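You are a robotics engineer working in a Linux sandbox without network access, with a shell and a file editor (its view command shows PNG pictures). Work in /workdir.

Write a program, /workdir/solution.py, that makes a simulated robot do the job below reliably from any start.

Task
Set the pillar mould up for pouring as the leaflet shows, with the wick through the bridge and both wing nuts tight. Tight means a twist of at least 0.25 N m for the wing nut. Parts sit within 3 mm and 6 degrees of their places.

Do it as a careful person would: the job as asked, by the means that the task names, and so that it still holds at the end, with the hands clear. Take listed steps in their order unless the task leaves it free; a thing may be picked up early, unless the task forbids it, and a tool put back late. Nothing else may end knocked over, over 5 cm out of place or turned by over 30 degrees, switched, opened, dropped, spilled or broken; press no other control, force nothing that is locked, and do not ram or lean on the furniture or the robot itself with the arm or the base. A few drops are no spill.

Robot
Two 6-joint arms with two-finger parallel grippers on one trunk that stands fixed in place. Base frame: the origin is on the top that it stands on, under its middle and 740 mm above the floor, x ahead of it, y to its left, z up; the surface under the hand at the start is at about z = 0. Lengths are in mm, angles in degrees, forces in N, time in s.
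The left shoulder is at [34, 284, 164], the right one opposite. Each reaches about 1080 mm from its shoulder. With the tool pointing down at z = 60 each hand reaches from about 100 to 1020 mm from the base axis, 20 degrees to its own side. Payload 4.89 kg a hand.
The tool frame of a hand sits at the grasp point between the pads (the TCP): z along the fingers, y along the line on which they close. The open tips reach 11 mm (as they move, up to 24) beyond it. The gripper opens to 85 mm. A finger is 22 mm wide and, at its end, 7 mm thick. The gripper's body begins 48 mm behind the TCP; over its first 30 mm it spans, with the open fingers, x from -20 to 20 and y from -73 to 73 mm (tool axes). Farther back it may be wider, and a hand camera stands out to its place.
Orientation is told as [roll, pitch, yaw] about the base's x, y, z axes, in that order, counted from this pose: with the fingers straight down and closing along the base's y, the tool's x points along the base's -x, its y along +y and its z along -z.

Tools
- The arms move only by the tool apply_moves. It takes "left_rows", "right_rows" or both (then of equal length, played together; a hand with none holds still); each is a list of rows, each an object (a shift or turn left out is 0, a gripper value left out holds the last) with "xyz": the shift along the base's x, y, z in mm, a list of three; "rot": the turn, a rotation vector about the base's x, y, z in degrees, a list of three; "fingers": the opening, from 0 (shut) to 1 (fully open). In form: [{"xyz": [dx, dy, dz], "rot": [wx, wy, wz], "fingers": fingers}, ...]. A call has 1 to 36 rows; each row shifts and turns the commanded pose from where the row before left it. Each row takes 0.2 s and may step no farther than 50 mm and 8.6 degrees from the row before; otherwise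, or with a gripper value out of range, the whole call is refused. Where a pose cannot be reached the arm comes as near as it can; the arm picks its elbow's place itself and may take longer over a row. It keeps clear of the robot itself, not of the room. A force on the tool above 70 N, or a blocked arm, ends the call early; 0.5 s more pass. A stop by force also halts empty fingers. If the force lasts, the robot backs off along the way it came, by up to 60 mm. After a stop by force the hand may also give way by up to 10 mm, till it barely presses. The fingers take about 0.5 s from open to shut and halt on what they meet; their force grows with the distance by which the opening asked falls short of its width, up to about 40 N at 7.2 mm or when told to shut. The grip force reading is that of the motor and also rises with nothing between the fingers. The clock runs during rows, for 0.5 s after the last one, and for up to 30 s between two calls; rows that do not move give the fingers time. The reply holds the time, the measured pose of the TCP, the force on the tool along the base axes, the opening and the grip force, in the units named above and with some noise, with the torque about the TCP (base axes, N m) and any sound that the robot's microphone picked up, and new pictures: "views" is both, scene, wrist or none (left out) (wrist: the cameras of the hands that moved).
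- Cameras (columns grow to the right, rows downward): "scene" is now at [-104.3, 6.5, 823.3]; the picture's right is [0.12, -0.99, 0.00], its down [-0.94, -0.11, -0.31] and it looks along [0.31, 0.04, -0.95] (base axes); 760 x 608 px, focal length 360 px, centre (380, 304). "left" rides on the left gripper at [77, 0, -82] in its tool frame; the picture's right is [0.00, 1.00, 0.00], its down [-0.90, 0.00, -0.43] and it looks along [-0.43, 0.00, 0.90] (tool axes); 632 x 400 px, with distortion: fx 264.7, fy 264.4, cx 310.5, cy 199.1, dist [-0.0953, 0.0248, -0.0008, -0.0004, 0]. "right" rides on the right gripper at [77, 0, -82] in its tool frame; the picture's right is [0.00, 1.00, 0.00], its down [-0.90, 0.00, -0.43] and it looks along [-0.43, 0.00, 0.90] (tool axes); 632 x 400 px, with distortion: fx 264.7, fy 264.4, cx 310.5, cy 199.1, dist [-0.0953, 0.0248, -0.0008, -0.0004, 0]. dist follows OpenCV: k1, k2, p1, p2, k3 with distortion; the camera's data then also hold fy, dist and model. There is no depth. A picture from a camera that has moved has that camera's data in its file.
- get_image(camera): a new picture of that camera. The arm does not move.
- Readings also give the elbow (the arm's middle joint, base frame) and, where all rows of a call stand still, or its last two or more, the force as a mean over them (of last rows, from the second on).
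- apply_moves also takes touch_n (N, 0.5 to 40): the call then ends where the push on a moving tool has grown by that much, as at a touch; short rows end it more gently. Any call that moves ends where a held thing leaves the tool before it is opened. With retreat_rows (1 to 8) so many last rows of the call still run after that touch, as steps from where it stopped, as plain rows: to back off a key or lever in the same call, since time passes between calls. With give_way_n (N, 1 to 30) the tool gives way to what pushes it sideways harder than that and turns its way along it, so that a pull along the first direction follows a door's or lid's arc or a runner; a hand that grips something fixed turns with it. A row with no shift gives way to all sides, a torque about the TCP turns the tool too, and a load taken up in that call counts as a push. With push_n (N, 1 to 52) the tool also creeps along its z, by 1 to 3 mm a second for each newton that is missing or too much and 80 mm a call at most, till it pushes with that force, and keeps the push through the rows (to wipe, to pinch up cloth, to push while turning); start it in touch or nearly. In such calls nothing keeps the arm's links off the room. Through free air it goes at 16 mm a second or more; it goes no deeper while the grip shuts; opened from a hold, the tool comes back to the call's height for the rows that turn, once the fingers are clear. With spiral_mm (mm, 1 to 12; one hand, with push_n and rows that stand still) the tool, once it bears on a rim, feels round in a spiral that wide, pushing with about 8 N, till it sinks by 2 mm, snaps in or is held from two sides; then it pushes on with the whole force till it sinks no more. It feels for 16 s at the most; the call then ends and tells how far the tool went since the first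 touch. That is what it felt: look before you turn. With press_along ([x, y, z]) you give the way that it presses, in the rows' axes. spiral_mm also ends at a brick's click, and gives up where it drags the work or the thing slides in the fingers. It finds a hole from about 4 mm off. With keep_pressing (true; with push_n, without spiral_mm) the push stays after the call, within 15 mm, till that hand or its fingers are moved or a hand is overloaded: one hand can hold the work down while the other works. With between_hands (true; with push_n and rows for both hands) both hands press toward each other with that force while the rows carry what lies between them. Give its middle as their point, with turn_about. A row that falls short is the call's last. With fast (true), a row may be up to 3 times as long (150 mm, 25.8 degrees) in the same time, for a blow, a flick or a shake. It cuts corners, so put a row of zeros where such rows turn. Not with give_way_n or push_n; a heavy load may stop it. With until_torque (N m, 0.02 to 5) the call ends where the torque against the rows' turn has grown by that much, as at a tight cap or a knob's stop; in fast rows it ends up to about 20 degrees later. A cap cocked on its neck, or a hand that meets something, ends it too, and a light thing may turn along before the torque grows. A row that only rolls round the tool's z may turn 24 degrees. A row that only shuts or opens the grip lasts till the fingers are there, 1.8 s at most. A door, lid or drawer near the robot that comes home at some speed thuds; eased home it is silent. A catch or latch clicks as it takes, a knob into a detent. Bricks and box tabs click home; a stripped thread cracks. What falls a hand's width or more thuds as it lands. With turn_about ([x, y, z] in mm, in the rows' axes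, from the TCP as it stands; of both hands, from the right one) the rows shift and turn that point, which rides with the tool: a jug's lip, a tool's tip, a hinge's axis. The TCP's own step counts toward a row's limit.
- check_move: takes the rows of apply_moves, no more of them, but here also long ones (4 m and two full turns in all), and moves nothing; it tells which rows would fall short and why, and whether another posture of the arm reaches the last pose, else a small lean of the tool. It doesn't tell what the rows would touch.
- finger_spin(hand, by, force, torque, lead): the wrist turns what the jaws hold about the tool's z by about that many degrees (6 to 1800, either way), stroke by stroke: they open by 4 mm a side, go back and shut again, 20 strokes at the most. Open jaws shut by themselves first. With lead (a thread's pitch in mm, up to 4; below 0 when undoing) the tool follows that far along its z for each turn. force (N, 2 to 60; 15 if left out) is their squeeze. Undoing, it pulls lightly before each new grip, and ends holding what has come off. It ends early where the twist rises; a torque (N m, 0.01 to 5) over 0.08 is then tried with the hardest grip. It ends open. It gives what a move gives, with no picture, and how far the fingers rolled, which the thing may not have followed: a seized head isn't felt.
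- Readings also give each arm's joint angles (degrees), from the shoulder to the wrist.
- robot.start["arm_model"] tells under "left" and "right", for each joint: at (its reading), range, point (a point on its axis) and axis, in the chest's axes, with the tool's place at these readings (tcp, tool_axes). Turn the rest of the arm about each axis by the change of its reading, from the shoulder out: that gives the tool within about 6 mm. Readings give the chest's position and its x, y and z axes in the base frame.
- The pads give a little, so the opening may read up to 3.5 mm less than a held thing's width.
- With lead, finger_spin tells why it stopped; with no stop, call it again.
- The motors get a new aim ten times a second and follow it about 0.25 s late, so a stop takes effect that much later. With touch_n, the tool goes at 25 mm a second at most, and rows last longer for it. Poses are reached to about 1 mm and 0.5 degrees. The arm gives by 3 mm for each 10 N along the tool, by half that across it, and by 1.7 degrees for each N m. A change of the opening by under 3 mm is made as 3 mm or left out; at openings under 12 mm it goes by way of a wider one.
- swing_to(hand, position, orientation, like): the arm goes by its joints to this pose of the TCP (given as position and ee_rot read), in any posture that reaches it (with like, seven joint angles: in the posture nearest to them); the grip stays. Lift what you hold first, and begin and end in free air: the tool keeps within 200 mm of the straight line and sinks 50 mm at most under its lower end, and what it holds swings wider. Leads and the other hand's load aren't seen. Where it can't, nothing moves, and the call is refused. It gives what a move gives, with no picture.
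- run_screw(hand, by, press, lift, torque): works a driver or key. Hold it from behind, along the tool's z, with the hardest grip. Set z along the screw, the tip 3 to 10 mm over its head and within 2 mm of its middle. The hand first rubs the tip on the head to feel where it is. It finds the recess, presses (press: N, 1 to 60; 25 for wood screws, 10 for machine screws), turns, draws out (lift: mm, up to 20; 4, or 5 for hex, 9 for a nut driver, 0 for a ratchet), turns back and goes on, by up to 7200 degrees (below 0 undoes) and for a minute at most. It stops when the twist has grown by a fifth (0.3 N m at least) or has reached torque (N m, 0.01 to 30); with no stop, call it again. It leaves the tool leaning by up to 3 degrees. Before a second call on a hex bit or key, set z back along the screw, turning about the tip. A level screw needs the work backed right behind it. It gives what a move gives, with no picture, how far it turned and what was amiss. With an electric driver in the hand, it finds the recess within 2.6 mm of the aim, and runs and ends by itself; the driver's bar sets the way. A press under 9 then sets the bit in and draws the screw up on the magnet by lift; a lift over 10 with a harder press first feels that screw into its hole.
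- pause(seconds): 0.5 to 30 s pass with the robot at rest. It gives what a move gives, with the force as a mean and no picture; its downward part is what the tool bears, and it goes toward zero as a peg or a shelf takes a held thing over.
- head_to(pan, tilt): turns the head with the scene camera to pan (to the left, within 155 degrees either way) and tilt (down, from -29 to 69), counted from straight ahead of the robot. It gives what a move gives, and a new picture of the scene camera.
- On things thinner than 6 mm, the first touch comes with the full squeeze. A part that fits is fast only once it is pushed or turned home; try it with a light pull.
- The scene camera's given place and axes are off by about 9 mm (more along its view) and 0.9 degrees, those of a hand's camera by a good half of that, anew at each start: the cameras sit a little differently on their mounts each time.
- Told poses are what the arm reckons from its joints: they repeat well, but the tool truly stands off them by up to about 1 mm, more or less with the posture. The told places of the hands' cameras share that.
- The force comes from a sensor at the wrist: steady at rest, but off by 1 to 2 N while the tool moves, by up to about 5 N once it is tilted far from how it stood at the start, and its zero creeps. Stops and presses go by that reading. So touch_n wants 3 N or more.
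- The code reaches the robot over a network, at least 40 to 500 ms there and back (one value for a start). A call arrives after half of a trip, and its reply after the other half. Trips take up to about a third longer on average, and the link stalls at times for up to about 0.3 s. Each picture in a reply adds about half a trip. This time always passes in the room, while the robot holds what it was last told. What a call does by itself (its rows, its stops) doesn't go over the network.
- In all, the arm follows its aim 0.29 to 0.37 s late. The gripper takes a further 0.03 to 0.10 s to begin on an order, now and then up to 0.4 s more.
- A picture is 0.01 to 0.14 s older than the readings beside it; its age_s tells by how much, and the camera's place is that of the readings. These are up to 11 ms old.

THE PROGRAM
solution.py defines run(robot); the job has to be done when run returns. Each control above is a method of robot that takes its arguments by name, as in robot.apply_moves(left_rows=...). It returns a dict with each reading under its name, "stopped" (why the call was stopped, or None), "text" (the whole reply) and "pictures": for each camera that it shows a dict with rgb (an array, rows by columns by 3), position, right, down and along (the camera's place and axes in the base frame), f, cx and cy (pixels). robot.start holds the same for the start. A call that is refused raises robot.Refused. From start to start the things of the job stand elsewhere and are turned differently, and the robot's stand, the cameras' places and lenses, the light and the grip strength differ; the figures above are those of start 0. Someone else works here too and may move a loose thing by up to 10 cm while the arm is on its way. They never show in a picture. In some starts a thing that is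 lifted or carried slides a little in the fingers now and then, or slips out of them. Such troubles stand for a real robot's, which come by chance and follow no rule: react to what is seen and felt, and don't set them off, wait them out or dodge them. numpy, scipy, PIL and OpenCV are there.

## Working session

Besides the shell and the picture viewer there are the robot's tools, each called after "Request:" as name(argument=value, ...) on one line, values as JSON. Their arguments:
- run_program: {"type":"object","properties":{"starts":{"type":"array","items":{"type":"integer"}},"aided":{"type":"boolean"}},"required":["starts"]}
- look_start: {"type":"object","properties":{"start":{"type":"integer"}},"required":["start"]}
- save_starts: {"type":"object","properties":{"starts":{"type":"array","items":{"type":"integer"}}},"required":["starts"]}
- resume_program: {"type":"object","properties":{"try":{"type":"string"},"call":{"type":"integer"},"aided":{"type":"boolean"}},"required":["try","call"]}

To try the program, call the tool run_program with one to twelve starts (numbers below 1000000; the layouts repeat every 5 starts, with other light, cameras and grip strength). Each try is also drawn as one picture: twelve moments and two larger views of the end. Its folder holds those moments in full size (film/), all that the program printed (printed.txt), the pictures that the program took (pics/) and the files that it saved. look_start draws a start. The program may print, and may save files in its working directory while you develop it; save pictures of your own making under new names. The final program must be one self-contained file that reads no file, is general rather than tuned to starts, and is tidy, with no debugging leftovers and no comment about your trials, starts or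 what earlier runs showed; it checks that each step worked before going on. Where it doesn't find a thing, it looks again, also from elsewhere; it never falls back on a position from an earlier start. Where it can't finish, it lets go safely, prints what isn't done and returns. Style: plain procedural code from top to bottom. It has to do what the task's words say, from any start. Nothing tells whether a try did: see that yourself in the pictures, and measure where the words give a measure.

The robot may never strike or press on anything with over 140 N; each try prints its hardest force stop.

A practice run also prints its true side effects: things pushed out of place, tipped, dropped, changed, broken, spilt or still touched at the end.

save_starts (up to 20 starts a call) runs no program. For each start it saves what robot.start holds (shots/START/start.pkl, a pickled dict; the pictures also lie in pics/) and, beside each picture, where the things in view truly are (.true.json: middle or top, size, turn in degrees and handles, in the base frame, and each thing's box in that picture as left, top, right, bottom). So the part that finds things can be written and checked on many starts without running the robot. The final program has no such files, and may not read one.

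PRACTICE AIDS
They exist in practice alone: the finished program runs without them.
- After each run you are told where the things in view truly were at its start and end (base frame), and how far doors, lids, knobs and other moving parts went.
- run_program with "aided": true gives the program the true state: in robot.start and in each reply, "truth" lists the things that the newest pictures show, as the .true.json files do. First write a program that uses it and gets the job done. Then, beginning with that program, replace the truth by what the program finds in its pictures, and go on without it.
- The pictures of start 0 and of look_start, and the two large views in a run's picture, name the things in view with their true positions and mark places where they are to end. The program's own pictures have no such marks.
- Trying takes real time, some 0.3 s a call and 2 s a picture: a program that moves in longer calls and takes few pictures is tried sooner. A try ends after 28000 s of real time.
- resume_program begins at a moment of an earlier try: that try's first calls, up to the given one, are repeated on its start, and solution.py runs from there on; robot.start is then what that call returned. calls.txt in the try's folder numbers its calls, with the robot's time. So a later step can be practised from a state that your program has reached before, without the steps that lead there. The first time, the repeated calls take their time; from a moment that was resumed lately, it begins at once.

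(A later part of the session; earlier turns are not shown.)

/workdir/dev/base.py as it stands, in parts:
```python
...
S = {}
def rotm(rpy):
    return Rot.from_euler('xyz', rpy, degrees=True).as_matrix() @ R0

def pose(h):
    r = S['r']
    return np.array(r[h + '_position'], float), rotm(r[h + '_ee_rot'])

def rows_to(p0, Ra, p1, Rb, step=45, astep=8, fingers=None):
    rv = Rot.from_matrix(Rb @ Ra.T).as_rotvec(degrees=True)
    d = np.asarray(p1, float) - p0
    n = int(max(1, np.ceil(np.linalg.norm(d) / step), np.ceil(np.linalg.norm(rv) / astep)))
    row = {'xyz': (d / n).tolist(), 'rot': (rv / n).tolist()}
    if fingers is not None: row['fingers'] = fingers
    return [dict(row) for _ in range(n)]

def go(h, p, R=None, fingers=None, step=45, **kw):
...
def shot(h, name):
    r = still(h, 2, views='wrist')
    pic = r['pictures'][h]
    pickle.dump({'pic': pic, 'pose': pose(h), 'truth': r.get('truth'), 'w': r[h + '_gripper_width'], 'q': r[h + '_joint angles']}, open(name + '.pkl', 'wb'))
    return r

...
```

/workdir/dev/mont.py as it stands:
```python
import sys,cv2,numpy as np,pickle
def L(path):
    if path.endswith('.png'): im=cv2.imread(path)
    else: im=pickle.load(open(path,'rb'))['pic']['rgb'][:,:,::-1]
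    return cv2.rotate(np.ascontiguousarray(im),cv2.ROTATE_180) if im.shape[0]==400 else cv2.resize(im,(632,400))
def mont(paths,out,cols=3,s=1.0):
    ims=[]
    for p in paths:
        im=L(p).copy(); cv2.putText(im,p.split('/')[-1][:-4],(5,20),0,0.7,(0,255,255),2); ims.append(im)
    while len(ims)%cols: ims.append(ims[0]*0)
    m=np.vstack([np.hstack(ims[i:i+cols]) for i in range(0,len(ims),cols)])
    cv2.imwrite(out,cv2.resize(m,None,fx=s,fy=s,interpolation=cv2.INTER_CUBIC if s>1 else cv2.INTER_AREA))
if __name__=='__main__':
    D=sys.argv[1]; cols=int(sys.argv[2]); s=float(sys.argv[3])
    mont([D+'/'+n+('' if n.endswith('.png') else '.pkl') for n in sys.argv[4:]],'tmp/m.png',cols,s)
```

View /workdir/tmp/m.png

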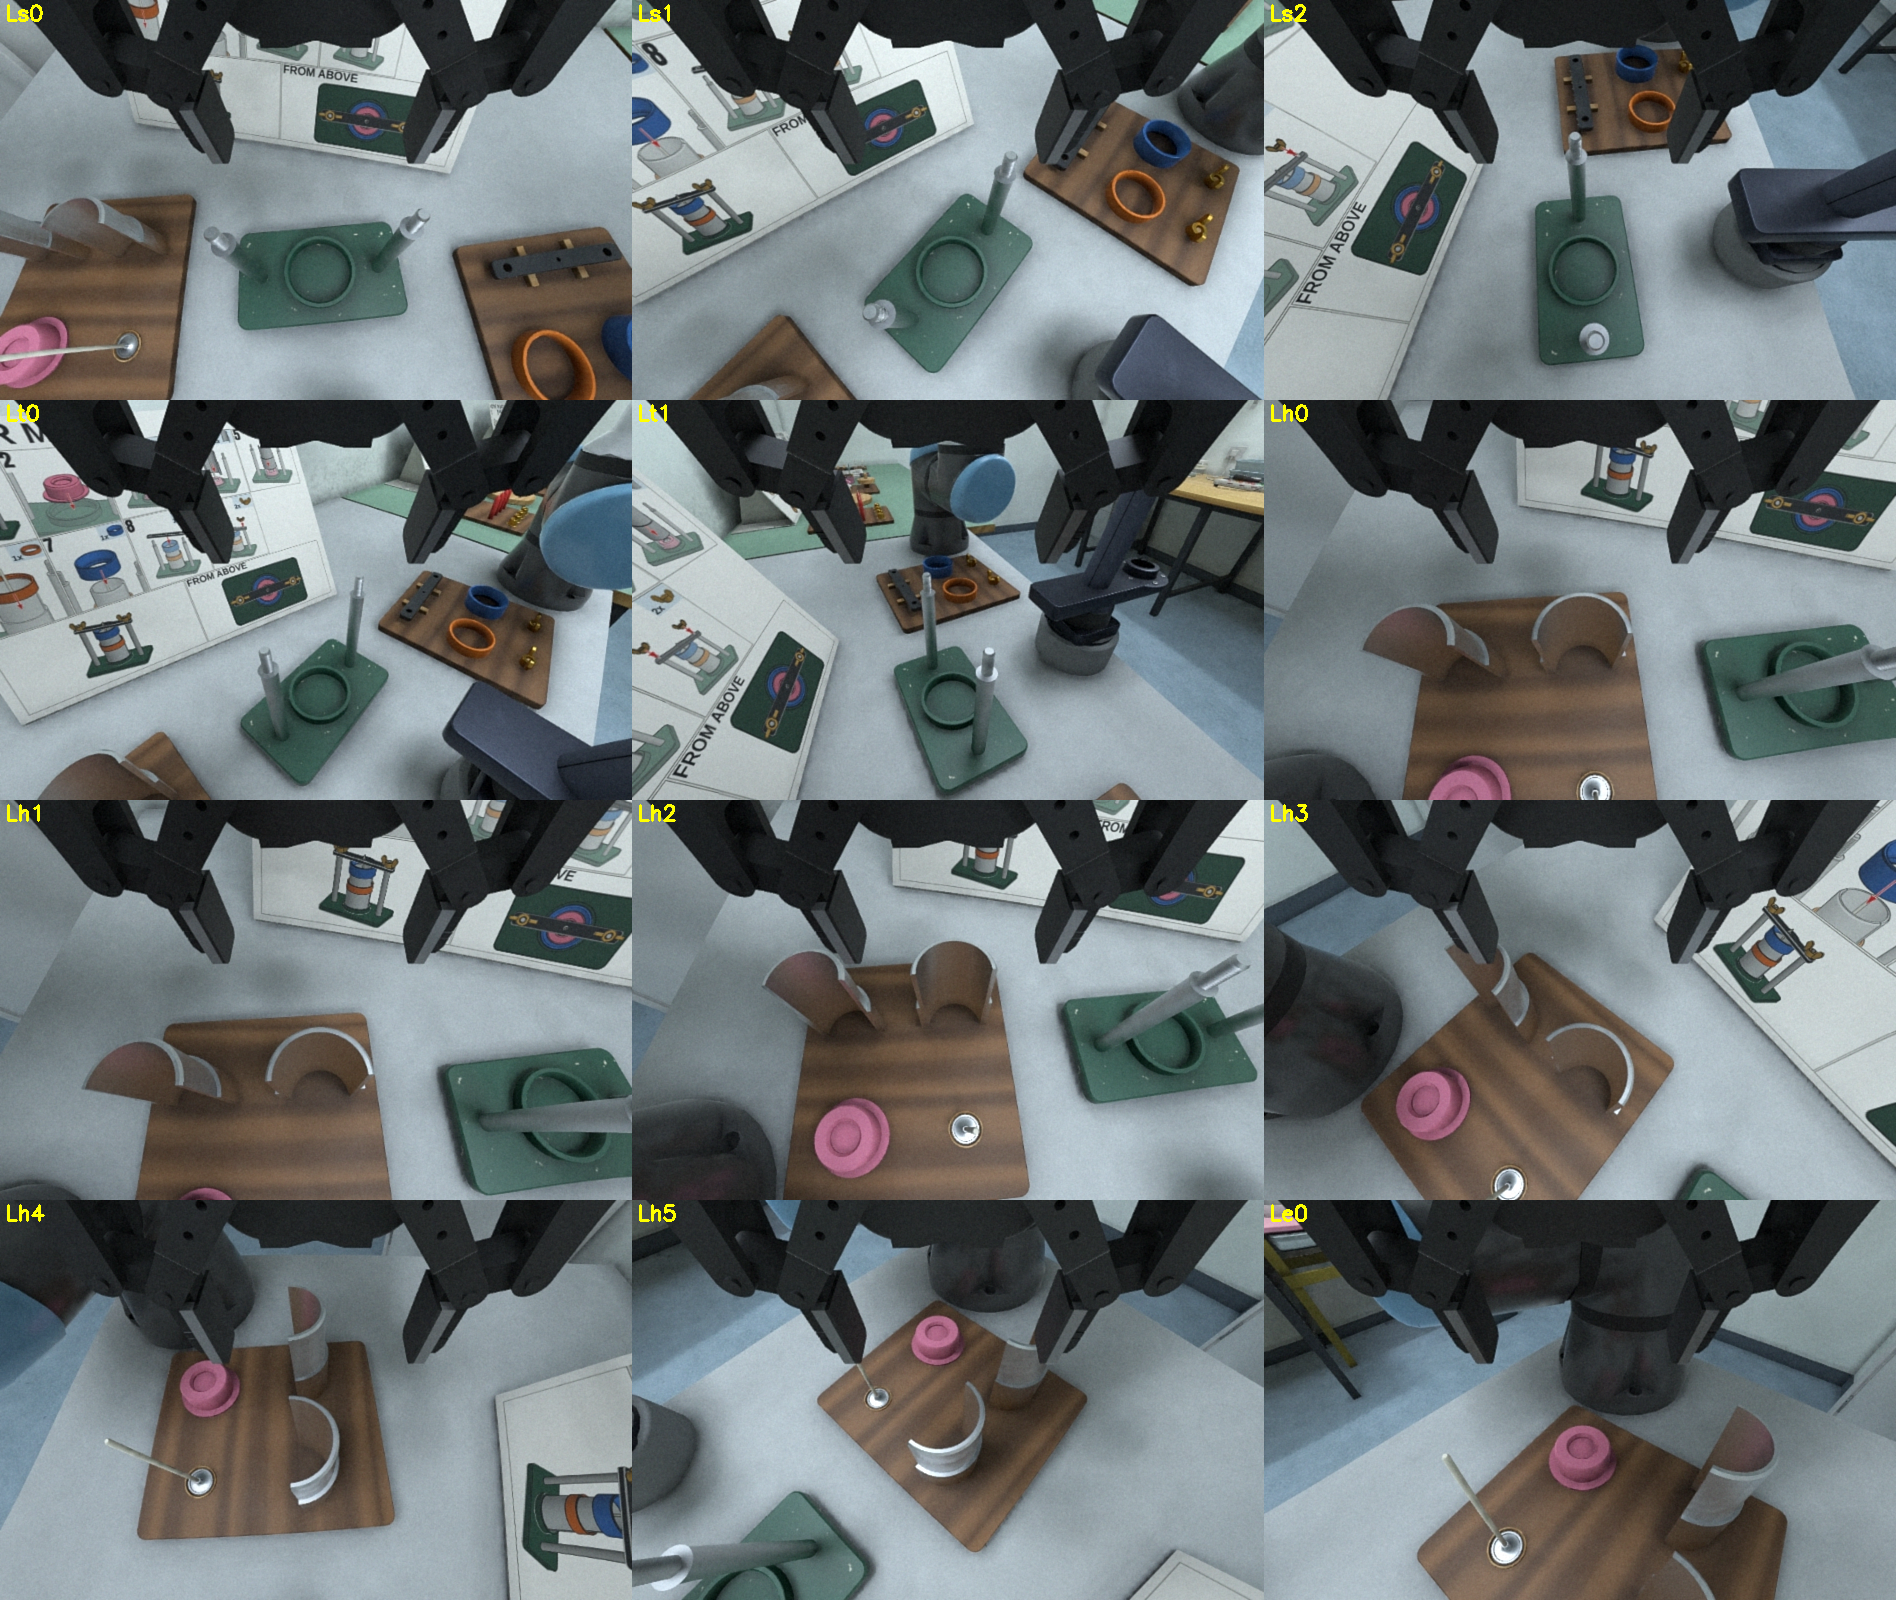

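```bash
cd /workdir; cat dev/base.py > solution.py; cat >> solution.py <<'EOF'

def chk(h, wps):
    p0, Ra = pose(h); rows = []
    for p, R in wps:
        rv = Rot.from_matrix(R @ Ra.T).as_rotvec(degrees=True)
        rows.append({'xyz': (np.array(p) - p0).tolist(), 'rot': rv.tolist()})
        p0, Ra = np.array(p, float), R
    return S['robot'].check_move(**{h + '_rows': rows})

def run(robot):
    S['robot'] = robot; S['r'] = robot.start
    for h, s in (('left', 1), ('right', -1)):
        p, _ = pose(h)
        go(h, [p[0], p[1], 400])
        go(h, [300, s * 250, 400])
        go(h, [300, s * 250, 300])
    r = chk('left', [([113, 287, 300], rotm([0, 0, 0])), ([113, 287, 40], rotm([0, 0, 0]))])
    print(r)
    for h, s, pts in (('left', 1, [(113, 287, 40), (89, 267, 40), (119, 203, 100)]), ('right', -1, [(113, -259, 35), (41, -261, 38), (32, -182, 38)])):
        for pt in pts:
            for yaw in (0, 45, 90, 135, 170, -45, -90, -135):
                R = rotm([0, 0, yaw * s])
                r = chk(h, [([250, s * 200, 200], R), ([250, s * 200, pt[2]], R), (pt, R)])
                print(h, pt, yaw * s, r['text'])
EOF
```

```text
(no output)
```

Request:
run_program(starts=[0], aided=true)

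```text
start 0: the program ran to its end; ended at 17 s after 55 calls; force stops 0; side effects: none; picture: runs/005_start0/film.png
truly, at the start (base frame, mm): mould stand middle [188.0, 30.0, 71.0], turned -85.0 degrees; pink mould seal middle [113.0, 287.0, 23.0], turned -86.0 degrees; long wick middle [119.0, 203.0, 66.0], turned -86.0 degrees; mould shell middle [208.0, 300.0, 57.0], turned -86.0 degrees; mould shell middle [215.0, 212.0, 57.0], turned -86.0 degrees; orange clamp band middle [103.0, -167.0, 20.0], turned -83.0 degrees; blue pouring collar middle [113.0, -259.0, 23.0], turned -83.0 degrees; wick bridge middle [193.0, -203.0, 24.0], turned -83.0 degrees; wing nut middle [32.0, -182.0, 22.0], turned -83.0 degrees; wing nut middle [41.0, -261.0, 22.0], turned -83.0 degrees; pillar mould leaflet middle [441.0, 61.0, 133.0], turned -101.0 degrees
truly, at the end (base frame, mm): mould stand middle [188.0, 30.0, 71.0], turned -85.0 degrees; long wick middle [119.0, 203.0, 66.0], turned -86.0 degrees; mould shell middle [208.0, 300.0, 57.0], turned -86.0 degrees; mould shell middle [215.0, 212.0, 57.0], turned -86.0 degrees; orange clamp band middle [103.0, -167.0, 20.0], turned -83.0 degrees; blue pouring collar middle [113.0, -259.0, 23.0], turned -83.0 degrees; wick bridge middle [193.0, -203.0, 24.0], turned -83.0 degrees; wing nut middle [32.0, -182.0, 22.0], turned -83.0 degrees; pillar mould leaflet middle [441.0, 61.0, 133.0], turned -101.0 degrees; shell board middle [168.0, 253.0, 7.0], turned -86.0 degrees; collar board middle [116.0, -212.0, 11.0], turned -83.0 degrees
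the tool turned by [-21.0, -21.0, 0.0] degrees about the base axes)
right (41, -261, 38) 135 right hand would fall short: row 3 (row 3: the arm would meet the robot's body; short by 155.0 mm and 0.0 degrees; no clear posture reaches the last pose from here; it does with the tool turned by [-21.0, -21.0, 0.0] degrees about the base axes)
right (32, -182, 38) 0 right hand would fall short: row 3 (row 3: the arm would meet the robot's body; short by 100.0 mm and 0.0 degrees; no clear posture reaches the last pose from here; it does with the tool turned by [-15.0, 0.0, 0.0] degrees about the base axes)
right (32, -182, 38) -45 right hand would fall short: row 3 (row 3: the arm would meet the robot's body; short by 97.0 mm and 0.0 degrees; no clear posture reaches the last pose from here; it does with the tool turned by [-11.0, 11.0, 0.0] degrees about the base axes)
right (32, -182, 38) -90 right hand would fall short: row 3 (row 3: the arm would meet the robot's body; short by 96.0 mm and 0.0 degrees; no clear posture reaches the last pose from here; it does with the tool turned by [0.0, 15.0, 0.0] degrees about the base axes)
right (32, -182, 38) -135 right hand would fall short: row 3 (row 3: the arm would meet the robot's body; short by 96.0 mm and 0.0 degrees; no clear posture reaches the last pose from here; it does with the tool turned by [11.0, 11.0, 0.0] degrees about the base axes)
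right (32, -182, 38) -170 right hand would fall short: row 1, 2, 3 (row 1: joint 6 at its end (1 is at the shoulder); short by 11.0 mm and 15.0 degrees; no clear posture reaches the last pose from here; it does with the tool turned by [15.0, 3.0, 0.0] degrees about the base axes)
right (32, -182, 38) 45 right hand would fall short: row 3 (row 3: the arm would meet the robot's body; short by 101.0 mm and 0.0 degrees; no clear posture reaches the last pose from here; it does with the tool turned by [-11.0, -11.0, 0.0] degrees about the base axes)
right (32, -182, 38) 90 right hand would fall short: row 3 (row 3: the arm would meet the robot's body; short by 101.0 mm and 0.0 degrees; no clear posture reaches the last pose from here; it does with the tool turned by [0.0, -15.0, 0.0] degrees about the base axes)
right (32, -182, 38) 135 right hand would fall short: row 3 (row 3: the arm would meet the robot's body; short by 100.0 mm and 0.0 degrees; no clear posture reaches the last pose from here; it does with the tool turned by [11.0, -11.0, 0.0] degrees about the base axes)
```

```bash
cd /workdir; cat runs/005_start0/printed.txt | cut -c1-420 | head -70
```

```text
left go [526.1 195.3 400. ] -> [525.7, 195.3, 399.7] [0.0, -0.1, 0.0] F [-0.2, -0.3, -0.7] w 85.3 None t 1.4
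left go [300 250 400] -> [299.9, 250.1, 400.0] [-0.1, -0.2, 0.0] F [0.0, 0.5, 0.5] w 85.3 None t 3.3
left go [300 250 300] -> [299.8, 249.8, 300.2] [0.0, 0.1, 0.0] F [-0.4, 0.6, 0.0] w 85.3 None t 4.7
right go [ 519.9 -210.3  400. ] -> [519.3, -210.5, 399.4] [0.0, -0.1, 0.0] F [0.3, 0.1, -0.1] w 85.3 None t 6.1
right go [ 300 -250  400] -> [300.2, -250.0, 400.3] [0.0, -0.1, 0.0] F [0.2, -0.1, -0.2] w 85.3 None t 8.0
right go [ 300 -250  300] -> [299.9, -249.9, 300.4] [0.0, 0.1, 0.0] F [0.0, 0.0, 0.3] w 85.3 None t 9.4
{'stopped': None, 'text': "left hand would fall short: row 2 (row 2: the arm would meet the robot's body; short by 199.0 mm and 0.0 degrees; no clear posture reaches the last pose from here)", 'left hand would fall short': "row 2 (row 2: the arm would meet the robot's body; short by 199.0 mm and 0.0 degrees; no clear posture reaches the last pose from here)", 'truth': [{'name': 'mould stand', 'centre': [188.0, 30.0, 
left (113, 287, 40) 0 left hand would fall short: row 3 (row 3: the arm would meet the robot's body; short by 107.0 mm and 0.0 degrees; no clear posture reaches the last pose from here)
left (113, 287, 40) 45 left hand would fall short: row 3 (row 3: the arm would meet the robot's body; short by 108.0 mm and 0.0 degrees; no clear posture reaches the last pose from here)
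left (113, 287, 40) 90 left hand would fall short: row 3 (row 3: the arm would meet the robot's body; short by 107.0 mm and 0.0 degrees; no clear posture reaches the last pose from here; it does with the tool turned by [30.0, 0.0, 0.0] degrees about the base axes)
left (113, 287, 40) 135 left hand would fall short: row 3 (row 3: the arm would meet the robot's body; short by 107.0 mm and 0.0 degrees; no clear posture reaches the last pose from here; it does with the tool turned by [21.0, -21.0, 0.0] degrees about the base axes)
left (113, 287, 40) 170 left hand would fall short: row 1, 2, 3 (row 1: joint 6 at its end (1 is at the shoulder); short by 11.0 mm and 14.0 degrees; no clear posture reaches the last pose from here)
left (113, 287, 40) -45 left hand would fall short: row 3 (row 3: the arm would meet the robot's body; short by 107.0 mm and 0.0 degrees; no clear posture reaches the last pose from here)
left (113, 287, 40) -90 left hand would fall short: row 3 (row 3: the arm would meet the robot's body; short by 107.0 mm and 0.0 degrees; no clear posture reaches the last pose from here; it does with the tool turned by [30.0, 0.0, 0.0] degrees about the base axes)
left (113, 287, 40) -135 left hand would fall short: row 3 (row 3: the arm would meet the robot's body; short by 107.0 mm and 0.0 degrees; no clear posture reaches the last pose from here)
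left (89, 267, 40) 0 left hand would fall short: row 3 (row 3: the arm would meet the robot's body; short by 114.0 mm and 0.0 degrees; no clear posture reaches the last pose from here; it does with the tool turned by [30.0, 0.0, 0.0] degrees about the base axes)
left (89, 267, 40) 45 left hand would fall short: row 3 (row 3: the arm would meet the robot's body; short by 114.0 mm and 0.0 degrees; no clear posture reaches the last pose from here; it does with the tool turned by [30.0, 0.0, 0.0] degrees about the base axes)
left (89, 267, 40) 90 left hand would fall short: row 3 (row 3: the arm would meet the robot's body; short by 114.0 mm and 0.0 degrees; no clear posture reaches the last pose from here; it does with the tool turned by [0.0, -30.0, 0.0] degrees about the base axes)
left (89, 267, 40) 135 left hand would fall short: row 3 (row 3: the arm would meet the robot's body; short by 114.0 mm and 0.0 degrees; no clear posture reaches the last pose from here; it does with the tool turned by [11.0, -11.0, 0.0] degrees about the base axes)
left (89, 267, 40) 170 left hand would fall short: row 1, 2, 3 (row 1: joint 6 at its end (1 is at the shoulder); short by 11.0 mm and 14.0 degrees; no clear posture reaches the last pose from here; it does with the tool turned by [15.0, -3.0, 0.0] degrees about the base axes)
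left (89, 267, 40) -45 left hand would fall short: row 3 (row 3: the arm would meet the robot's body; short by 114.0 mm and 0.0 degrees; no clear posture reaches the last pose from here; it does with the tool turned by [30.0, 0.0, 0.0] degrees about the base axes)
left (89, 267, 40) -90 left hand would fall short: row 3 (row 3: the arm would meet the robot's body; short by 114.0 mm and 0.0 degrees; no clear posture reaches the last pose from here; it does with the tool turned by [21.0, 21.0, 0.0] degrees about the base axes)
left (89, 267, 40) -135 left hand would fall short: row 3 (row 3: the arm would meet the robot's body; short by 114.0 mm and 0.0 degrees; no clear posture reaches the last pose from here; it does with the tool turned by [30.0, 0.0, 0.0] degrees about the base axes)
left (119, 203, 100) 0 every row is in reach
left (119, 203, 100) 45 every row is in reach
left (119, 203, 100) 90 every row is in reach
left (119, 203, 100) 135 every row is in reach
left (119, 203, 100) 170 left hand would fall short: row 1, 2, 3 (row 1: joint 6 at its end (1 is at the shoulder); short by 11.0 mm and 14.0 degrees; another posture of the arm reaches the last pose)
left (119, 203, 100) -45 every row is in reach
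left (119, 203, 100) -90 every row is in reach
left (119, 203, 100) -135 every row is in reach
right (113, -259, 35) 0 right hand would fall short: row 3 (row 3: the arm would meet the robot's body; short by 96.0 mm and 0.0 degrees; no clear posture reaches the last pose from here; it does with the tool turned by [-30.0, 0.0, 0.0] degrees about the base axes)
right (113, -259, 35) -45 right hand would fall short: row 3 (row 3: the arm would meet the robot's body; short by 96.0 mm and 0.0 degrees; no clear posture reaches the last pose from here; it does with the tool turned by [-21.0, 21.0, 0.0] degrees about the base axes)
right (113, -259, 35) -90 right hand would fall short: row 3 (row 3: the arm would meet the robot's body; short by 95.0 mm and 0.0 degrees; no clear posture reaches the last pose from here; it does with the tool turned by [-30.0, 0.0, 0.0] degrees about the base axes)
right (113, -259, 35) -135 right hand would fall short: row 3 (row 3: the arm would meet the robot's body; short by 95.0 mm and 0.0 degrees; no clear posture reaches the last pose from here; it does with the tool turned by [-11.0, -11.0, 0.0] degrees about the base axes)
right (113, -259, 35) -170 right hand would fall short: row 1, 2, 3 (row 1: joint 6 at its end (1 is at the shoulder); short by 11.0 mm and 15.0 degrees; no clear posture reaches the last pose from here; it does with the tool turned by [-9.0, -12.0, 0.0] degrees about the base axes)
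right (113, -259, 35) 45 right hand would fall short: row 3 (row 3: the arm would meet the robot's body; short by 96.0 mm and 0.0 degrees; no clear posture reaches the last pose from here; it does with the tool turned by [-30.0, 0.0, 0.0] degrees about the base axes)
right (113, -259, 35) 90 right hand would fall short: row 3 (row 3: the arm would meet the robot's body; short by 96.0 mm and 0.0 degrees; no clear posture reaches the last pose from here; it does with the tool turned by [-30.0, 0.0, 0.0] degrees about the base axes)
right (113, -259, 35) 135 right hand would fall short: row 3 (row 3: the arm would meet the robot's body; short by 96.0 mm and 0.0 degrees; no clear posture reaches the last pose from here; it does with the tool turned by [0.0, -30.0, 0.0] degrees about the base axes)
right (41, -261, 38) 0 right hand would fall short: row 3 (row 3: the arm would meet the robot's body; short by 157.0 mm and 0.0 degrees; no clear posture reaches the last pose from here; it does with the tool turned by [-30.0, 0.0, 0.0] degrees about the base axes)
right (41, -261, 38) -45 right hand would fall short: row 3 (row 3: the arm would meet the robot's body; short by 155.0 mm and 0.0 degrees; no clear posture reaches the last pose from here; it does with the tool turned by [0.0, -30.0, 0.0] degrees about the base axes)
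right (41, -261, 38) -90 right hand would fall short: row 3 (row 3: the arm would meet the robot's body; short by 155.0 mm and 0.0 degrees; no clear posture reaches the last pose from here; it does with the tool turned by [0.0, -30.0, 0.0] degrees about the base axes)
right (41, -261, 38) -135 right hand would fall short: row 3 (row 3: the arm would meet the robot's body; short by 155.0 mm and 0.0 degrees; no clear posture reaches the last pose from here; it does with the tool turned by [-11.0, -11.0, 0.0] degrees about the base axes)
right (41, -261, 38) -170 right hand would fall short: row 1, 2, 3 (row 1: joint 6 at its end (1 is at the shoulder); short by 11.0 mm and 15.0 degrees; no clear posture reaches the last pose from here; it does with the tool turned by [-9.0, -12.0, 0.0] degrees about the base axes)
right (41, -261, 38) 45 right hand would fall short: row 3 (row 3: the arm would meet the robot's body; short by 157.0 mm and 0.0 degrees; no clear posture reaches the last pose from here; it does with the tool turned by [-21.0, -21.0, 0.0] degrees about the base axes)
right (41, -261, 38) 90 right hand would fall short: row 3 (row 3: the arm would meet the robot's body; short by 157.0 mm and 0.0 degrees; no clear posture reaches the last pose from here; it does with the tool turned by [-21.0, -21.0, 0.0] degrees about the base axes)
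right (41, -261, 38) 135 right hand would fall short: row 3 (row 3: the arm would meet the robot's body; short by 155.0 mm and 0.0 degrees; no clear posture reaches the last pose from here; it does with the tool turned by [-21.0, -21.0, 0.0] degrees about the base axes)
right (32, -182, 38) 0 right hand would fall short: row 3 (row 3: the arm would meet the robot's body; short by 100.0 mm and 0.0 degrees; no clear posture reaches the last pose from here; it does with the tool turned by [-15.0, 0.0, 0.0] degrees about the base axes)
right (32, -182, 38) -45 right hand would fall short: row 3 (row 3: the arm would meet the robot's body; short by 97.0 mm and 0.0 degrees; no clear posture reaches the last pose from here; it does with the tool turned by [-11.0, 11.0, 0.0] degrees about the base axes)
right (32, -182, 38) -90 right hand would fall short: row 3 (row 3: the arm would meet the robot's body; short by 96.0 mm and 0.0 degrees; no clear posture reaches the last pose from here; it does with the tool turned by [0.0, 15.0, 0.0] degrees about the base axes)
right (32, -182, 38) -135 right hand would fall short: row 3 (row 3: the arm would meet the robot's body; short by 96.0 mm and 0.0 degrees; no clear posture reaches the last pose from here; it does with the tool turned by [11.0, 11.0, 0.0] degrees about the base axes)
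right (32, -182, 38) -170 right hand would fall short: row 1, 2, 3 (row 1: joint 6 at its end (1 is at the shoulder); short by 11.0 mm and 15.0 degrees; no clear posture reaches the last pose from here; it does with the tool turned by [15.0, 3.0, 0.0] degrees about the base axes)
right (32, -182, 38) 45 right hand would fall short: row 3 (row 3: the arm would meet the robot's body; short by 101.0 mm and 0.0 degrees; no clear posture reaches the last pose from here; it does with the tool turned by [-11.0, -11.0, 0.0] degrees about the base axes)
right (32, -182, 38) 90 right hand would fall short: row 3 (row 3: the arm would meet the robot's body; short by 101.0 mm and 0.0 degrees; no clear posture reaches the last pose from here; it does with the tool turned by [0.0, -15.0, 0.0] degrees about the base axes)
right (32, -182, 38) 135 right hand would fall short: row 3 (row 3: the arm would meet the robot's body; short by 100.0 mm and 0.0 degrees; no clear posture reaches the last pose from here; it does with the tool turned by [11.0, -11.0, 0.0] degrees about the base axes)
```

```bash
cd /workdir; cat >> dev/base.py <<'EOF'

def chk(h, wps):
    p0, Ra = pose(h); rows = []
    for p, R in wps:
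        rv = Rot.from_matrix(R @ Ra.T).as_rotvec(degrees=True)
        rows.append({'xyz': (np.array(p) - p0).tolist(), 'rot': rv.tolist()})
        p0, Ra = np.array(p, float), R
    return S['robot'].check_move(**{h + '_rows': rows})['text']
EOF
sed -i 's/^    print(h, .go., np.round.*$/    if np.linalg.norm(np.array(r[h + "_position"]) - p) > 3 or r["stopped"]: print(h, "SHORT", np.round(p, 1), "->", r[h + "_position"], r[h + "_ee_rot"], r["stopped"])/' dev/base.py
cat dev/base.py > solution.py; cat >> solution.py <<'EOF'

def run(robot):
    S['robot'] = robot; S['r'] = robot.start
    for h, s in (('left', 1), ('right', -1)):
        p, _ = pose(h)
        go(h, [p[0], p[1], 430])
        go(h, [350, s * 350, 430])
        go(h, [330, s * 400, 430], rotm([0, -45, s * 90]))
        shot(h, h + 'room0')
        go(h, [330, s * 400, 480], rotm([0, -75, s * 90]))
        shot(h, h + 'room1')
        go(h, [330, s * 400, 430], rotm([0, -60, s * 45]))
        shot(h, h + 'room2')
        go(h, [350, s * 350, 430], rotm([0, 0, 0]))
EOF
```

```text
(no output)
```

Request:
run_program(starts=[0], aided=true)

```text
start 0: the program ran to its end; ended at 30 s after 18 calls; force stops 0; side effects: none; picture: runs/006_start0/film.png
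truly, at the start (base frame, mm): mould stand middle [188.0, 30.0, 71.0], turned -85.0 degrees; pink mould seal middle [113.0, 287.0, 23.0], turned -86.0 degrees; long wick middle [119.0, 203.0, 66.0], turned -86.0 degrees; mould shell middle [208.0, 300.0, 57.0], turned -86.0 degrees; mould shell middle [215.0, 212.0, 57.0], turned -86.0 degrees; orange clamp band middle [103.0, -167.0, 20.0], turned -83.0 degrees; blue pouring collar middle [113.0, -259.0, 23.0], turned -83.0 degrees; wick bridge middle [193.0, -203.0, 24.0], turned -83.0 degrees; wing nut middle [32.0, -182.0, 22.0], turned -83.0 degrees; wing nut middle [41.0, -261.0, 22.0], turned -83.0 degrees; pillar mould leaflet middle [441.0, 61.0, 133.0], turned -101.0 degrees
truly, at the end (base frame, mm): mould stand middle [188.0, 30.0, 71.0], turned -85.0 degrees; pink mould seal middle [113.0, 287.0, 23.0], turned -86.0 degrees; long wick middle [119.0, 203.0, 66.0], turned -86.0 degrees; mould shell middle [208.0, 300.0, 57.0], turned -86.0 degrees; mould shell middle [215.0, 212.0, 57.0], turned -86.0 degrees; orange clamp band middle [103.0, -167.0, 20.0], turned -83.0 degrees; blue pouring collar middle [113.0, -259.0, 23.0], turned -83.0 degrees; wick bridge middle [193.0, -203.0, 24.0], turned -83.0 degrees; wing nut middle [32.0, -182.0, 22.0], turned -83.0 degrees; wing nut middle [41.0, -261.0, 22.0], turned -83.0 degrees; room door lever middle [563.0, 711.0, 281.0], turned to -0.0 degrees (shut 0.0, open 40.0)
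truly, parts that move: room door lever turns from 0 (shut) to 40 (open) degrees: -0 at the start, -0 to -0 on the way, -0 at the end
left SHORT [330 400 430] -> [329.3, 400.2, 457.8] [3.7, -68.3, 66.7] None
left SHORT [350 350 430] -> [329.5, 400.2, 457.9] [4.7, -68.1, 65.2] None
right SHORT [ 330 -400  430] -> [330.1, -400.1, 457.2] [-3.8, -68.6, -66.4] None
right SHORT [ 350 -350  430] -> [330.1, -400.2, 457.2] [-3.7, -68.6, -66.3] None
```

```bash
cd /workdir; python3 dev/mont.py runs/006_start0 3 0.8 leftroom0 leftroom1 leftroom2 rightroom0 rightroom1 rightroom2; python3 -c "
import pickle
seen=set()
for h in ('left','right'):
  for i in range(3):
    for t in pickle.load(open(f'runs/006_start0/{h}room{i}.pkl','rb'))['truth']:
        k=(t['name'],tuple(t['centre']))
        if k not in seen: seen.add(k); print(t['name'],t['centre'],t.get('size'))
"
```

```text
mould stand [188.0, 30.0, 71.0] [156.0, 92.0, 142.0]
pink mould seal [113.0, 287.0, 23.0] [55.0, 55.0, 21.0]
long wick [119.0, 203.0, 66.0] [20.0, 20.0, 107.0]
mould shell [208.0, 300.0, 57.0] [55.0, 27.0, 90.0]
mould shell [215.0, 212.0, 57.0] [55.0, 27.0, 90.0]
orange clamp band [103.0, -167.0, 20.0] [58.0, 58.0, 16.0]
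blue pouring collar [113.0, -259.0, 23.0] [58.0, 58.0, 22.0]
wick bridge [193.0, -203.0, 24.0] [140.0, 18.0, 8.0]
wing nut [32.0, -182.0, 22.0] [37.0, 16.0, 21.0]
wing nut [41.0, -261.0, 22.0] [37.0, 16.0, 21.0]
pillar mould leaflet [441.0, 61.0, 133.0] [420.0, 193.0, 265.0]
room door lever [563.0, 711.0, 281.0] None
```

View /workdir/tmp/m.png

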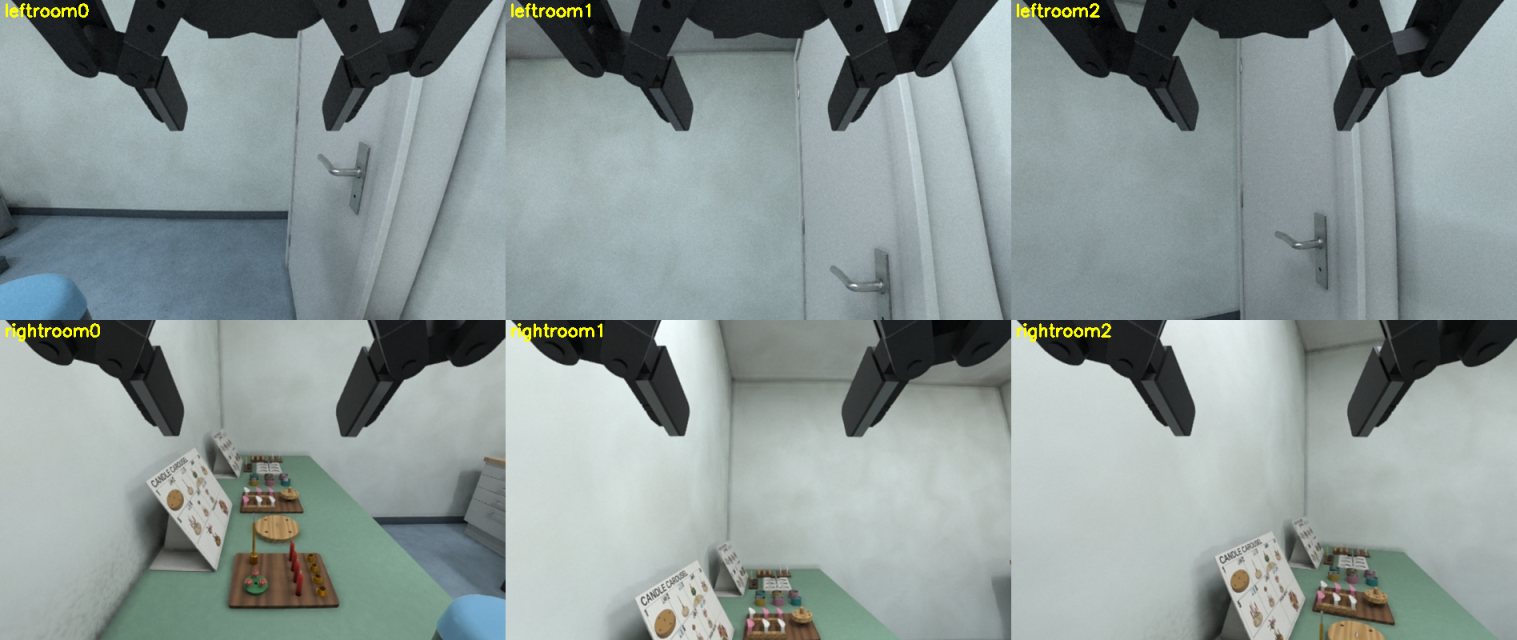

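```bash
cd /workdir; cat >> dev/base.py <<'EOF'

SIDE = {'left': 1, 'right': -1}
def polar(h, p):
    s = SIDE[h]; dx, dy = p[0] - 60, s * p[1] - 420
    d = np.hypot(dx, dy)
    return np.degrees(np.arctan2(dy, dx) + np.arcsin(134 / d)), np.sqrt(d * d - 134 ** 2)
def unpolar(h, th, r, z):
    c, sn = np.cos(np.radians(th)), np.sin(np.radians(th))
    return np.array([60 + r * c + 134 * sn, SIDE[h] * (420 + r * sn - 134 * c), z])
def sweep(h, th1, r1, z1, yaw1):
    p, R = pose(h); th0, r0 = polar(h, p); yaw0 = S['r'][h + '_ee_rot'][2]; z0 = p[2]
    n = int(max(2, abs(th1 - th0) / 4.5, abs(yaw1 - yaw0) / 8, abs(r1 - r0) / 30, abs(z1 - z0) / 30)) + 1
    rows = []
    for i in range(1, n + 1):
        t = i / n
        q = unpolar(h, th0 + t * (th1 - th0), r0 + t * (r1 - r0), z0 + t * (z1 - z0)); Rq = rotm([0, 0, yaw0 + t * (yaw1 - yaw0)])
        rows += rows_to(p, R, q, Rq); p, R = q, Rq
    while rows:
        S['r'] = S['robot'].apply_moves(**{h + '_rows': rows[:36]}); rows = rows[36:]
    print('sweep', h, S['r'][h + '_position'], S['r'][h + '_joint angles'], S['r']['stopped'])
def code(t):
    import re
    if 'every row' in t: return 'ok   '
    m = re.search(r'\(row (\d+): (.*?); short by (\d+)', t)
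    why = m.group(2)
    return m.group(1) + ('B' if 'body' in why else 'J' if 'joint' in why else 'A' if 'other' in why else '?' + why) + m.group(3).ljust(3)
EOF
cat dev/base.py > solution.py; cat >> solution.py <<'EOF'

def run(robot):
    S['robot'] = robot; S['r'] = robot.start
    for h, s in (('left', 1), ('right', -1)):
        p, _ = pose(h)
        go(h, [p[0], p[1], 430])
        sweep(h, 0, 420, 430, 0)
    PT = {'right': [(113, 287, 40), (89, 267, 40), (175, 294, 40), (60, 300, 40), (102, 184, 100), (183, 287, 110), (208, 300, 110), (143, 19, 40), (143, 19, 150), (201, 7, 40)],
          'left': [(113, -259, 35), (115, -276, 35), (41, -261, 38), (42, -278, 38), (32, -182, 38), (23, -183, 38), (28, -149, 38), (99, -139, 35), (186, -178, 35), (143, 19, 40), (143, 19, 150), (201, 7, 40)]}
    for h, o, s in (('right', 'left', -1), ('left', 'right', 1)):
        go(h, [280, s * 20, 430])
        go(h, [250, s * 20, 300])
        for park in (90, 110):
            sweep(o, park, 450, 430, -s * 90)
            for pt in PT[h]:
                out = []
                for yaw in (-180, -135, -90, -45, 0, 45, 90):
                    R = rotm([0, 0, yaw * s])
                    out.append(code(chk(h, [([250, s * 20, 300], rotm([0, 0, yaw * s / 2])), ([250, 0, 250], R), ([220, pt[1], 220], R), ([pt[0], pt[1], 220], R), (pt, R)])))
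                print(h, park, str(pt).ljust(16), *out)
        sweep(o, 0, 420, 430, 0)
        go(h, [280, s * 20, 430])
        sweep(h, 0, 420, 430, 0)
EOF
```

```text
(no output)
```

Request:
run_program(starts=[0], aided=true)

```text
start 0: the program ran to its end; ended at 88 s after 326 calls; force stops 2, the hardest at 98 N; side effects: none; picture: runs/007_start0/film.png
truly, at the start (base frame, mm): mould stand middle [188.0, 30.0, 71.0], turned -85.0 degrees; pink mould seal middle [113.0, 287.0, 23.0], turned -86.0 degrees; long wick middle [119.0, 203.0, 66.0], turned -86.0 degrees; mould shell middle [208.0, 300.0, 57.0], turned -86.0 degrees; mould shell middle [215.0, 212.0, 57.0], turned -86.0 degrees; orange clamp band middle [103.0, -167.0, 20.0], turned -83.0 degrees; blue pouring collar middle [113.0, -259.0, 23.0], turned -83.0 degrees; wick bridge middle [193.0, -203.0, 24.0], turned -83.0 degrees; wing nut middle [32.0, -182.0, 22.0], turned -83.0 degrees; wing nut middle [41.0, -261.0, 22.0], turned -83.0 degrees; pillar mould leaflet middle [441.0, 61.0, 133.0], turned -101.0 degrees
truly, at the end (base frame, mm): mould stand middle [188.0, 30.0, 71.0], turned -85.0 degrees; long wick middle [119.0, 203.0, 66.0], turned -86.0 degrees; mould shell middle [208.0, 300.0, 57.0], turned -86.0 degrees; mould shell middle [215.0, 212.0, 57.0], turned -86.0 degrees; orange clamp band middle [103.0, -167.0, 20.0], turned -83.0 degrees; blue pouring collar middle [113.0, -259.0, 23.0], turned -83.0 degrees; wick bridge middle [193.0, -203.0, 24.0], turned -83.0 degrees; wing nut middle [32.0, -182.0, 22.0], turned -83.0 degrees; wing nut middle [41.0, -261.0, 22.0], turned -83.0 degrees; pillar mould leaflet middle [441.0,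 61.0, 133.0], turned -101.0 degrees
truly, parts that move: room door lever turns from 0 (shut) to 40 (open) degrees: -0 at the start, -0 to -0 on the way, -0 at the end
, 100)  4A91  4A74  4A74  4A114 4A91  4A107 4A74 
right 110 (183, 287, 110)  4A28  3A26  3A68  3A83  3A56  3A77  3A68 
right 110 (208, 300, 110)  5A108 3A38  3A80  3A95  3A69  3A88  3A80 
right 110 (143, 19, 40)    ok    ok    ok    ok    ok    ok    ok   
right 110 (143, 19, 150)   ok    ok    ok    ok    ok    ok    ok   
right 110 (201, 7, 40)     ok    ok    ok    ok    ok    ok    ok   
sweep left [478.9, 284.1, 431.0] [-0.8, -8.3, 0.0, 85.1, 76.1, 88.3, 0.0] None
sweep right [479.5, -285.5, 430.2] [0.0, -8.4, 0.0, 85.4, 76.9, 89.8, -0.1] None
sweep right [194.3, -870.1, 430.2] [-89.9, -4.4, 0.0, 81.9, 77.5, 90.1, 0.2] None
left 90 (113, -259, 35)  5B7   ok    ok    ok    5B7   ok    5A93 
left 90 (115, -276, 35)  3A9   ok    ok    5B9   3A9   5A97  3A16 
left 90 (41, -261, 38)   5B11  ok    ok    ok    5B13  ok    4A178
left 90 (42, -278, 38)   3A10  5A122 ok    ok    3A10  5A122 3A19 
left 90 (32, -182, 38)   ok    ok    ok    ok    ok    ok    ok   
left 90 (23, -183, 38)   ok    ok    ok    ok    ok    ok    ok   
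left 90 (28, -149, 38)   5B30  5B31  5B31  5B30  5B28  5B27  5B27 
left 90 (99, -139, 35)   ok    ok    ok    ok    ok    ok    ok   
left 90 (186, -178, 35)  ok    ok    ok    ok    ok    ok    ok   
left 90 (143, 19, 40)    ok    ok    ok    ok    ok    ok    ok   
left 90 (143, 19, 150)   ok    ok    ok    ok    ok    ok    ok   
left 90 (201, 7, 40)     ok    ok    ok    ok    ok    ok    ok   
sweep right [31.7, -888.8, 430.1] [-110.1, -4.4, 0.0, 82.0, 77.6, 89.9, -20.0] None
left 110 (113, -259, 35)  5B7   ok    ok    ok    5B7   ok    5A79 
left 110 (115, -276, 35)  5A129 ok    ok    5B10  5A130 5A77  5A110
left 110 (41, -261, 38)   5B11  ok    ok    ok    5B13  ok    5A78 
left 110 (42, -278, 38)   5A131 5B7   ok    ok    5A132 5B7   5A109
left 110 (32, -182, 38)   ok    ok    ok    ok    ok    ok    ok   
left 110 (23, -183, 38)   ok    ok    ok    ok    ok    ok    ok   
left 110 (28, -149, 38)   5B30  5B31  5B31  5B30  5B28  5B27  5B27 
left 110 (99, -139, 35)   ok    ok    ok    ok    ok    ok    ok   
left 110 (186, -178, 35)  ok    ok    ok    ok    ok    ok    ok   
left 110 (143, 19, 40)    ok    ok    ok    ok    ok    ok    ok   
left 110 (143, 19, 150)   ok    ok    ok    ok    ok    ok    ok   
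left 110 (201, 7, 40)     ok    ok    ok    ok    ok    ok    ok   
sweep right [480.2, -285.3, 430.0] [0.2, -8.2, 0.0, 85.2, 76.8, 90.2, 0.2] None
sweep left [479.6, 286.8, 430.1] [0.1, -8.3, 0.0, 85.3, 76.8, 90.3, -0.1] None
```

```bash
cd /workdir; head -34 runs/007_start0/printed.txt
```

```text
sweep left [480.1, 286.5, 429.1] [-0.2, -8.5, 0.0, 85.8, 77.3, 89.8, -0.2] None
sweep right [480.3, -286.3, 429.5] [-0.2, -8.5, 0.0, 85.6, 77.2, 89.8, -0.2] None
sweep left [500.0, 515.4, 427.6] [-27.9, -7.2, 0.0, 85.1, 78.8, 92.9, 0.3] stopped in row 9 (left hand): the force on the tool passed its limit at 81 N (the readings are from after the stop); the commanded pose is now the measured one
right 90 (113, 287, 40)   4A98  3A27  3A68  3A85  3A56  3A79  3A68 
right 90 (89, 267, 40)    4A124 3A8   3A51  3A66  3A37  3A62  3A49 
right 90 (175, 294, 40)   4A37  3A32  3A76  3A90  3A63  3A85  3A76 
right 90 (60, 300, 40)    4A151 3A38  3A81  3A95  3A69  3A91  3A81 
right 90 (102, 184, 100)  4A92  4A75  4A75  4A116 4A92  4A107 4A75 
right 90 (183, 287, 110)  4A28  3A27  3A68  3A85  3A56  3A79  3A68 
right 90 (208, 300, 110)  4A3   3A38  3A81  3A95  3A69  3A91  3A81 
right 90 (143, 19, 40)    ok    ok    ok    ok    ok    ok    ok   
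right 90 (143, 19, 150)   ok    ok    ok    ok    ok    ok    ok   
right 90 (201, 7, 40)     ok    ok    ok    ok    ok    ok    ok   
sweep left [499.6, 518.9, 426.6] [-27.2, -7.5, 0.0, 85.9, 80.2, 94.9, -0.7] stopped in row 3 (left hand): the force on the tool passed its limit at 98 N (the readings are from after the stop); the commanded pose is now the measured one
right 110 (113, 287, 40)   4A97  3A26  3A68  3A83  3A56  3A77  3A68 
right 110 (89, 267, 40)    4A123 3A8   3A49  3A66  3A37  3A61  3A49 
right 110 (175, 294, 40)   4A35  3A32  3A74  3A90  3A63  3A84  3A74 
right 110 (60, 300, 40)    4A150 3A38  3A80  3A95  3A69  3A88  3A80 
right 110 (102, 184, 100)  4A91  4A74  4A74  4A114 4A91  4A107 4A74 
right 110 (183, 287, 110)  4A28  3A26  3A68  3A83  3A56  3A77  3A68 
right 110 (208, 300, 110)  5A108 3A38  3A80  3A95  3A69  3A88  3A80 
right 110 (143, 19, 40)    ok    ok    ok    ok    ok    ok    ok   
right 110 (143, 19, 150)   ok    ok    ok    ok    ok    ok    ok   
right 110 (201, 7, 40)     ok    ok    ok    ok    ok    ok    ok   
sweep left [478.9, 284.1, 431.0] [-0.8, -8.3, 0.0, 85.1, 76.1, 88.3, 0.0] None
sweep right [479.5, -285.5, 430.2] [0.0, -8.4, 0.0, 85.4, 76.9, 89.8, -0.1] None
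sweep right [194.3, -870.1, 430.2] [-89.9, -4.4, 0.0, 81.9, 77.5, 90.1, 0.2] None
left 90 (113, -259, 35)  5B7   ok    ok    ok    5B7   ok    5A93 
left 90 (115, -276, 35)  3A9   ok    ok    5B9   3A9   5A97  3A16 
left 90 (41, -261, 38)   5B11  ok    ok    ok    5B13  ok    4A178
left 90 (42, -278, 38)   3A10  5A122 ok    ok    3A10  5A122 3A19 
left 90 (32, -182, 38)   ok    ok    ok    ok    ok    ok    ok   
left 90 (23, -183, 38)   ok    ok    ok    ok    ok    ok    ok   
left 90 (28, -149, 38)   5B30  5B31  5B31  5B30  5B28  5B27  5B27 
```

```bash
cd /workdir; cat >> dev/base.py <<'EOF'

def park(h):
    p, _ = pose(h); s = SIDE[h]
    go(h, [p[0], p[1], max(p[2], 400)])
    sweep(h, 0, 260, 520, 0)
    sweep(h, 90, 260, 520, s * 90)
    sweep(h, 90, 450, 430, s * 90)
def unpark(h):
    s = SIDE[h]
    sweep(h, 90, 260, 520, s * 90)
    sweep(h, 0, 260, 520, 0)
    go(h, [280, s * 100, 400])
    go(h, [250, s * 20, 300])
EOF
cat dev/base.py > solution.py; cat >> solution.py <<'EOF'

def run(robot):
    import time
    S['robot'] = robot; S['r'] = robot.start
    park('left')
    p, _ = pose('right')
    go('right', [p[0], p[1], 400])
    go('right', [280, -100, 400])
    go('right', [250, -20, 300])
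    PT = {'right': [(113, 287, 40), (89, 267, 40), (175, 294, 40), (162, 298, 40), (60, 300, 40), (102, 184, 100), (183, 287, 110), (208, 300, 110), (267, 267, 110)],
          'left': [(28, -149, 38), (10, -140, 38), (60, -310, 38)]}
    h = 'right'; s = -1
    for pt in PT[h]:
        out = []
        for yaw in (-180, -135, -90, -45, 0, 45, 90):
            R = rotm([0, 0, yaw * s])
            out.append(code(chk(h, [([250, s * 20, 300], rotm([0, 0, yaw * s / 2])), ([250, 0, 250], R), ([180, 0.7 * pt[1], 220], R), ([pt[0], pt[1], 150], R), (pt, R)])))
        print(h, str(pt).ljust(16), *out)
    park('right')
    unpark('left')
    h = 'left'; s = 1
    for pt in PT[h]:
      for lean in ([0, 0, 0], [4, 0, 0], [0, 4, 0], [0, 8, 0], [8, 0, 0], [-8, 0, 0], [0, 15, 0]):
        out = []
        for yaw in (-180, -135, -90, -45, 0, 45, 90):
            R = Rot.from_rotvec(lean, degrees=True).as_matrix() @ rotm([0, 0, yaw * s])
            out.append(code(chk(h, [([250, s * 20, 300], rotm([0, 0, yaw * s / 2])), ([250, 0, 250], R), ([180, 0.7 * pt[1], 220], R), ([pt[0], pt[1], 100], R), (pt, R)])))
        print(h, str(pt).ljust(16), lean, *out)
EOF
```

```text
(no output)
```

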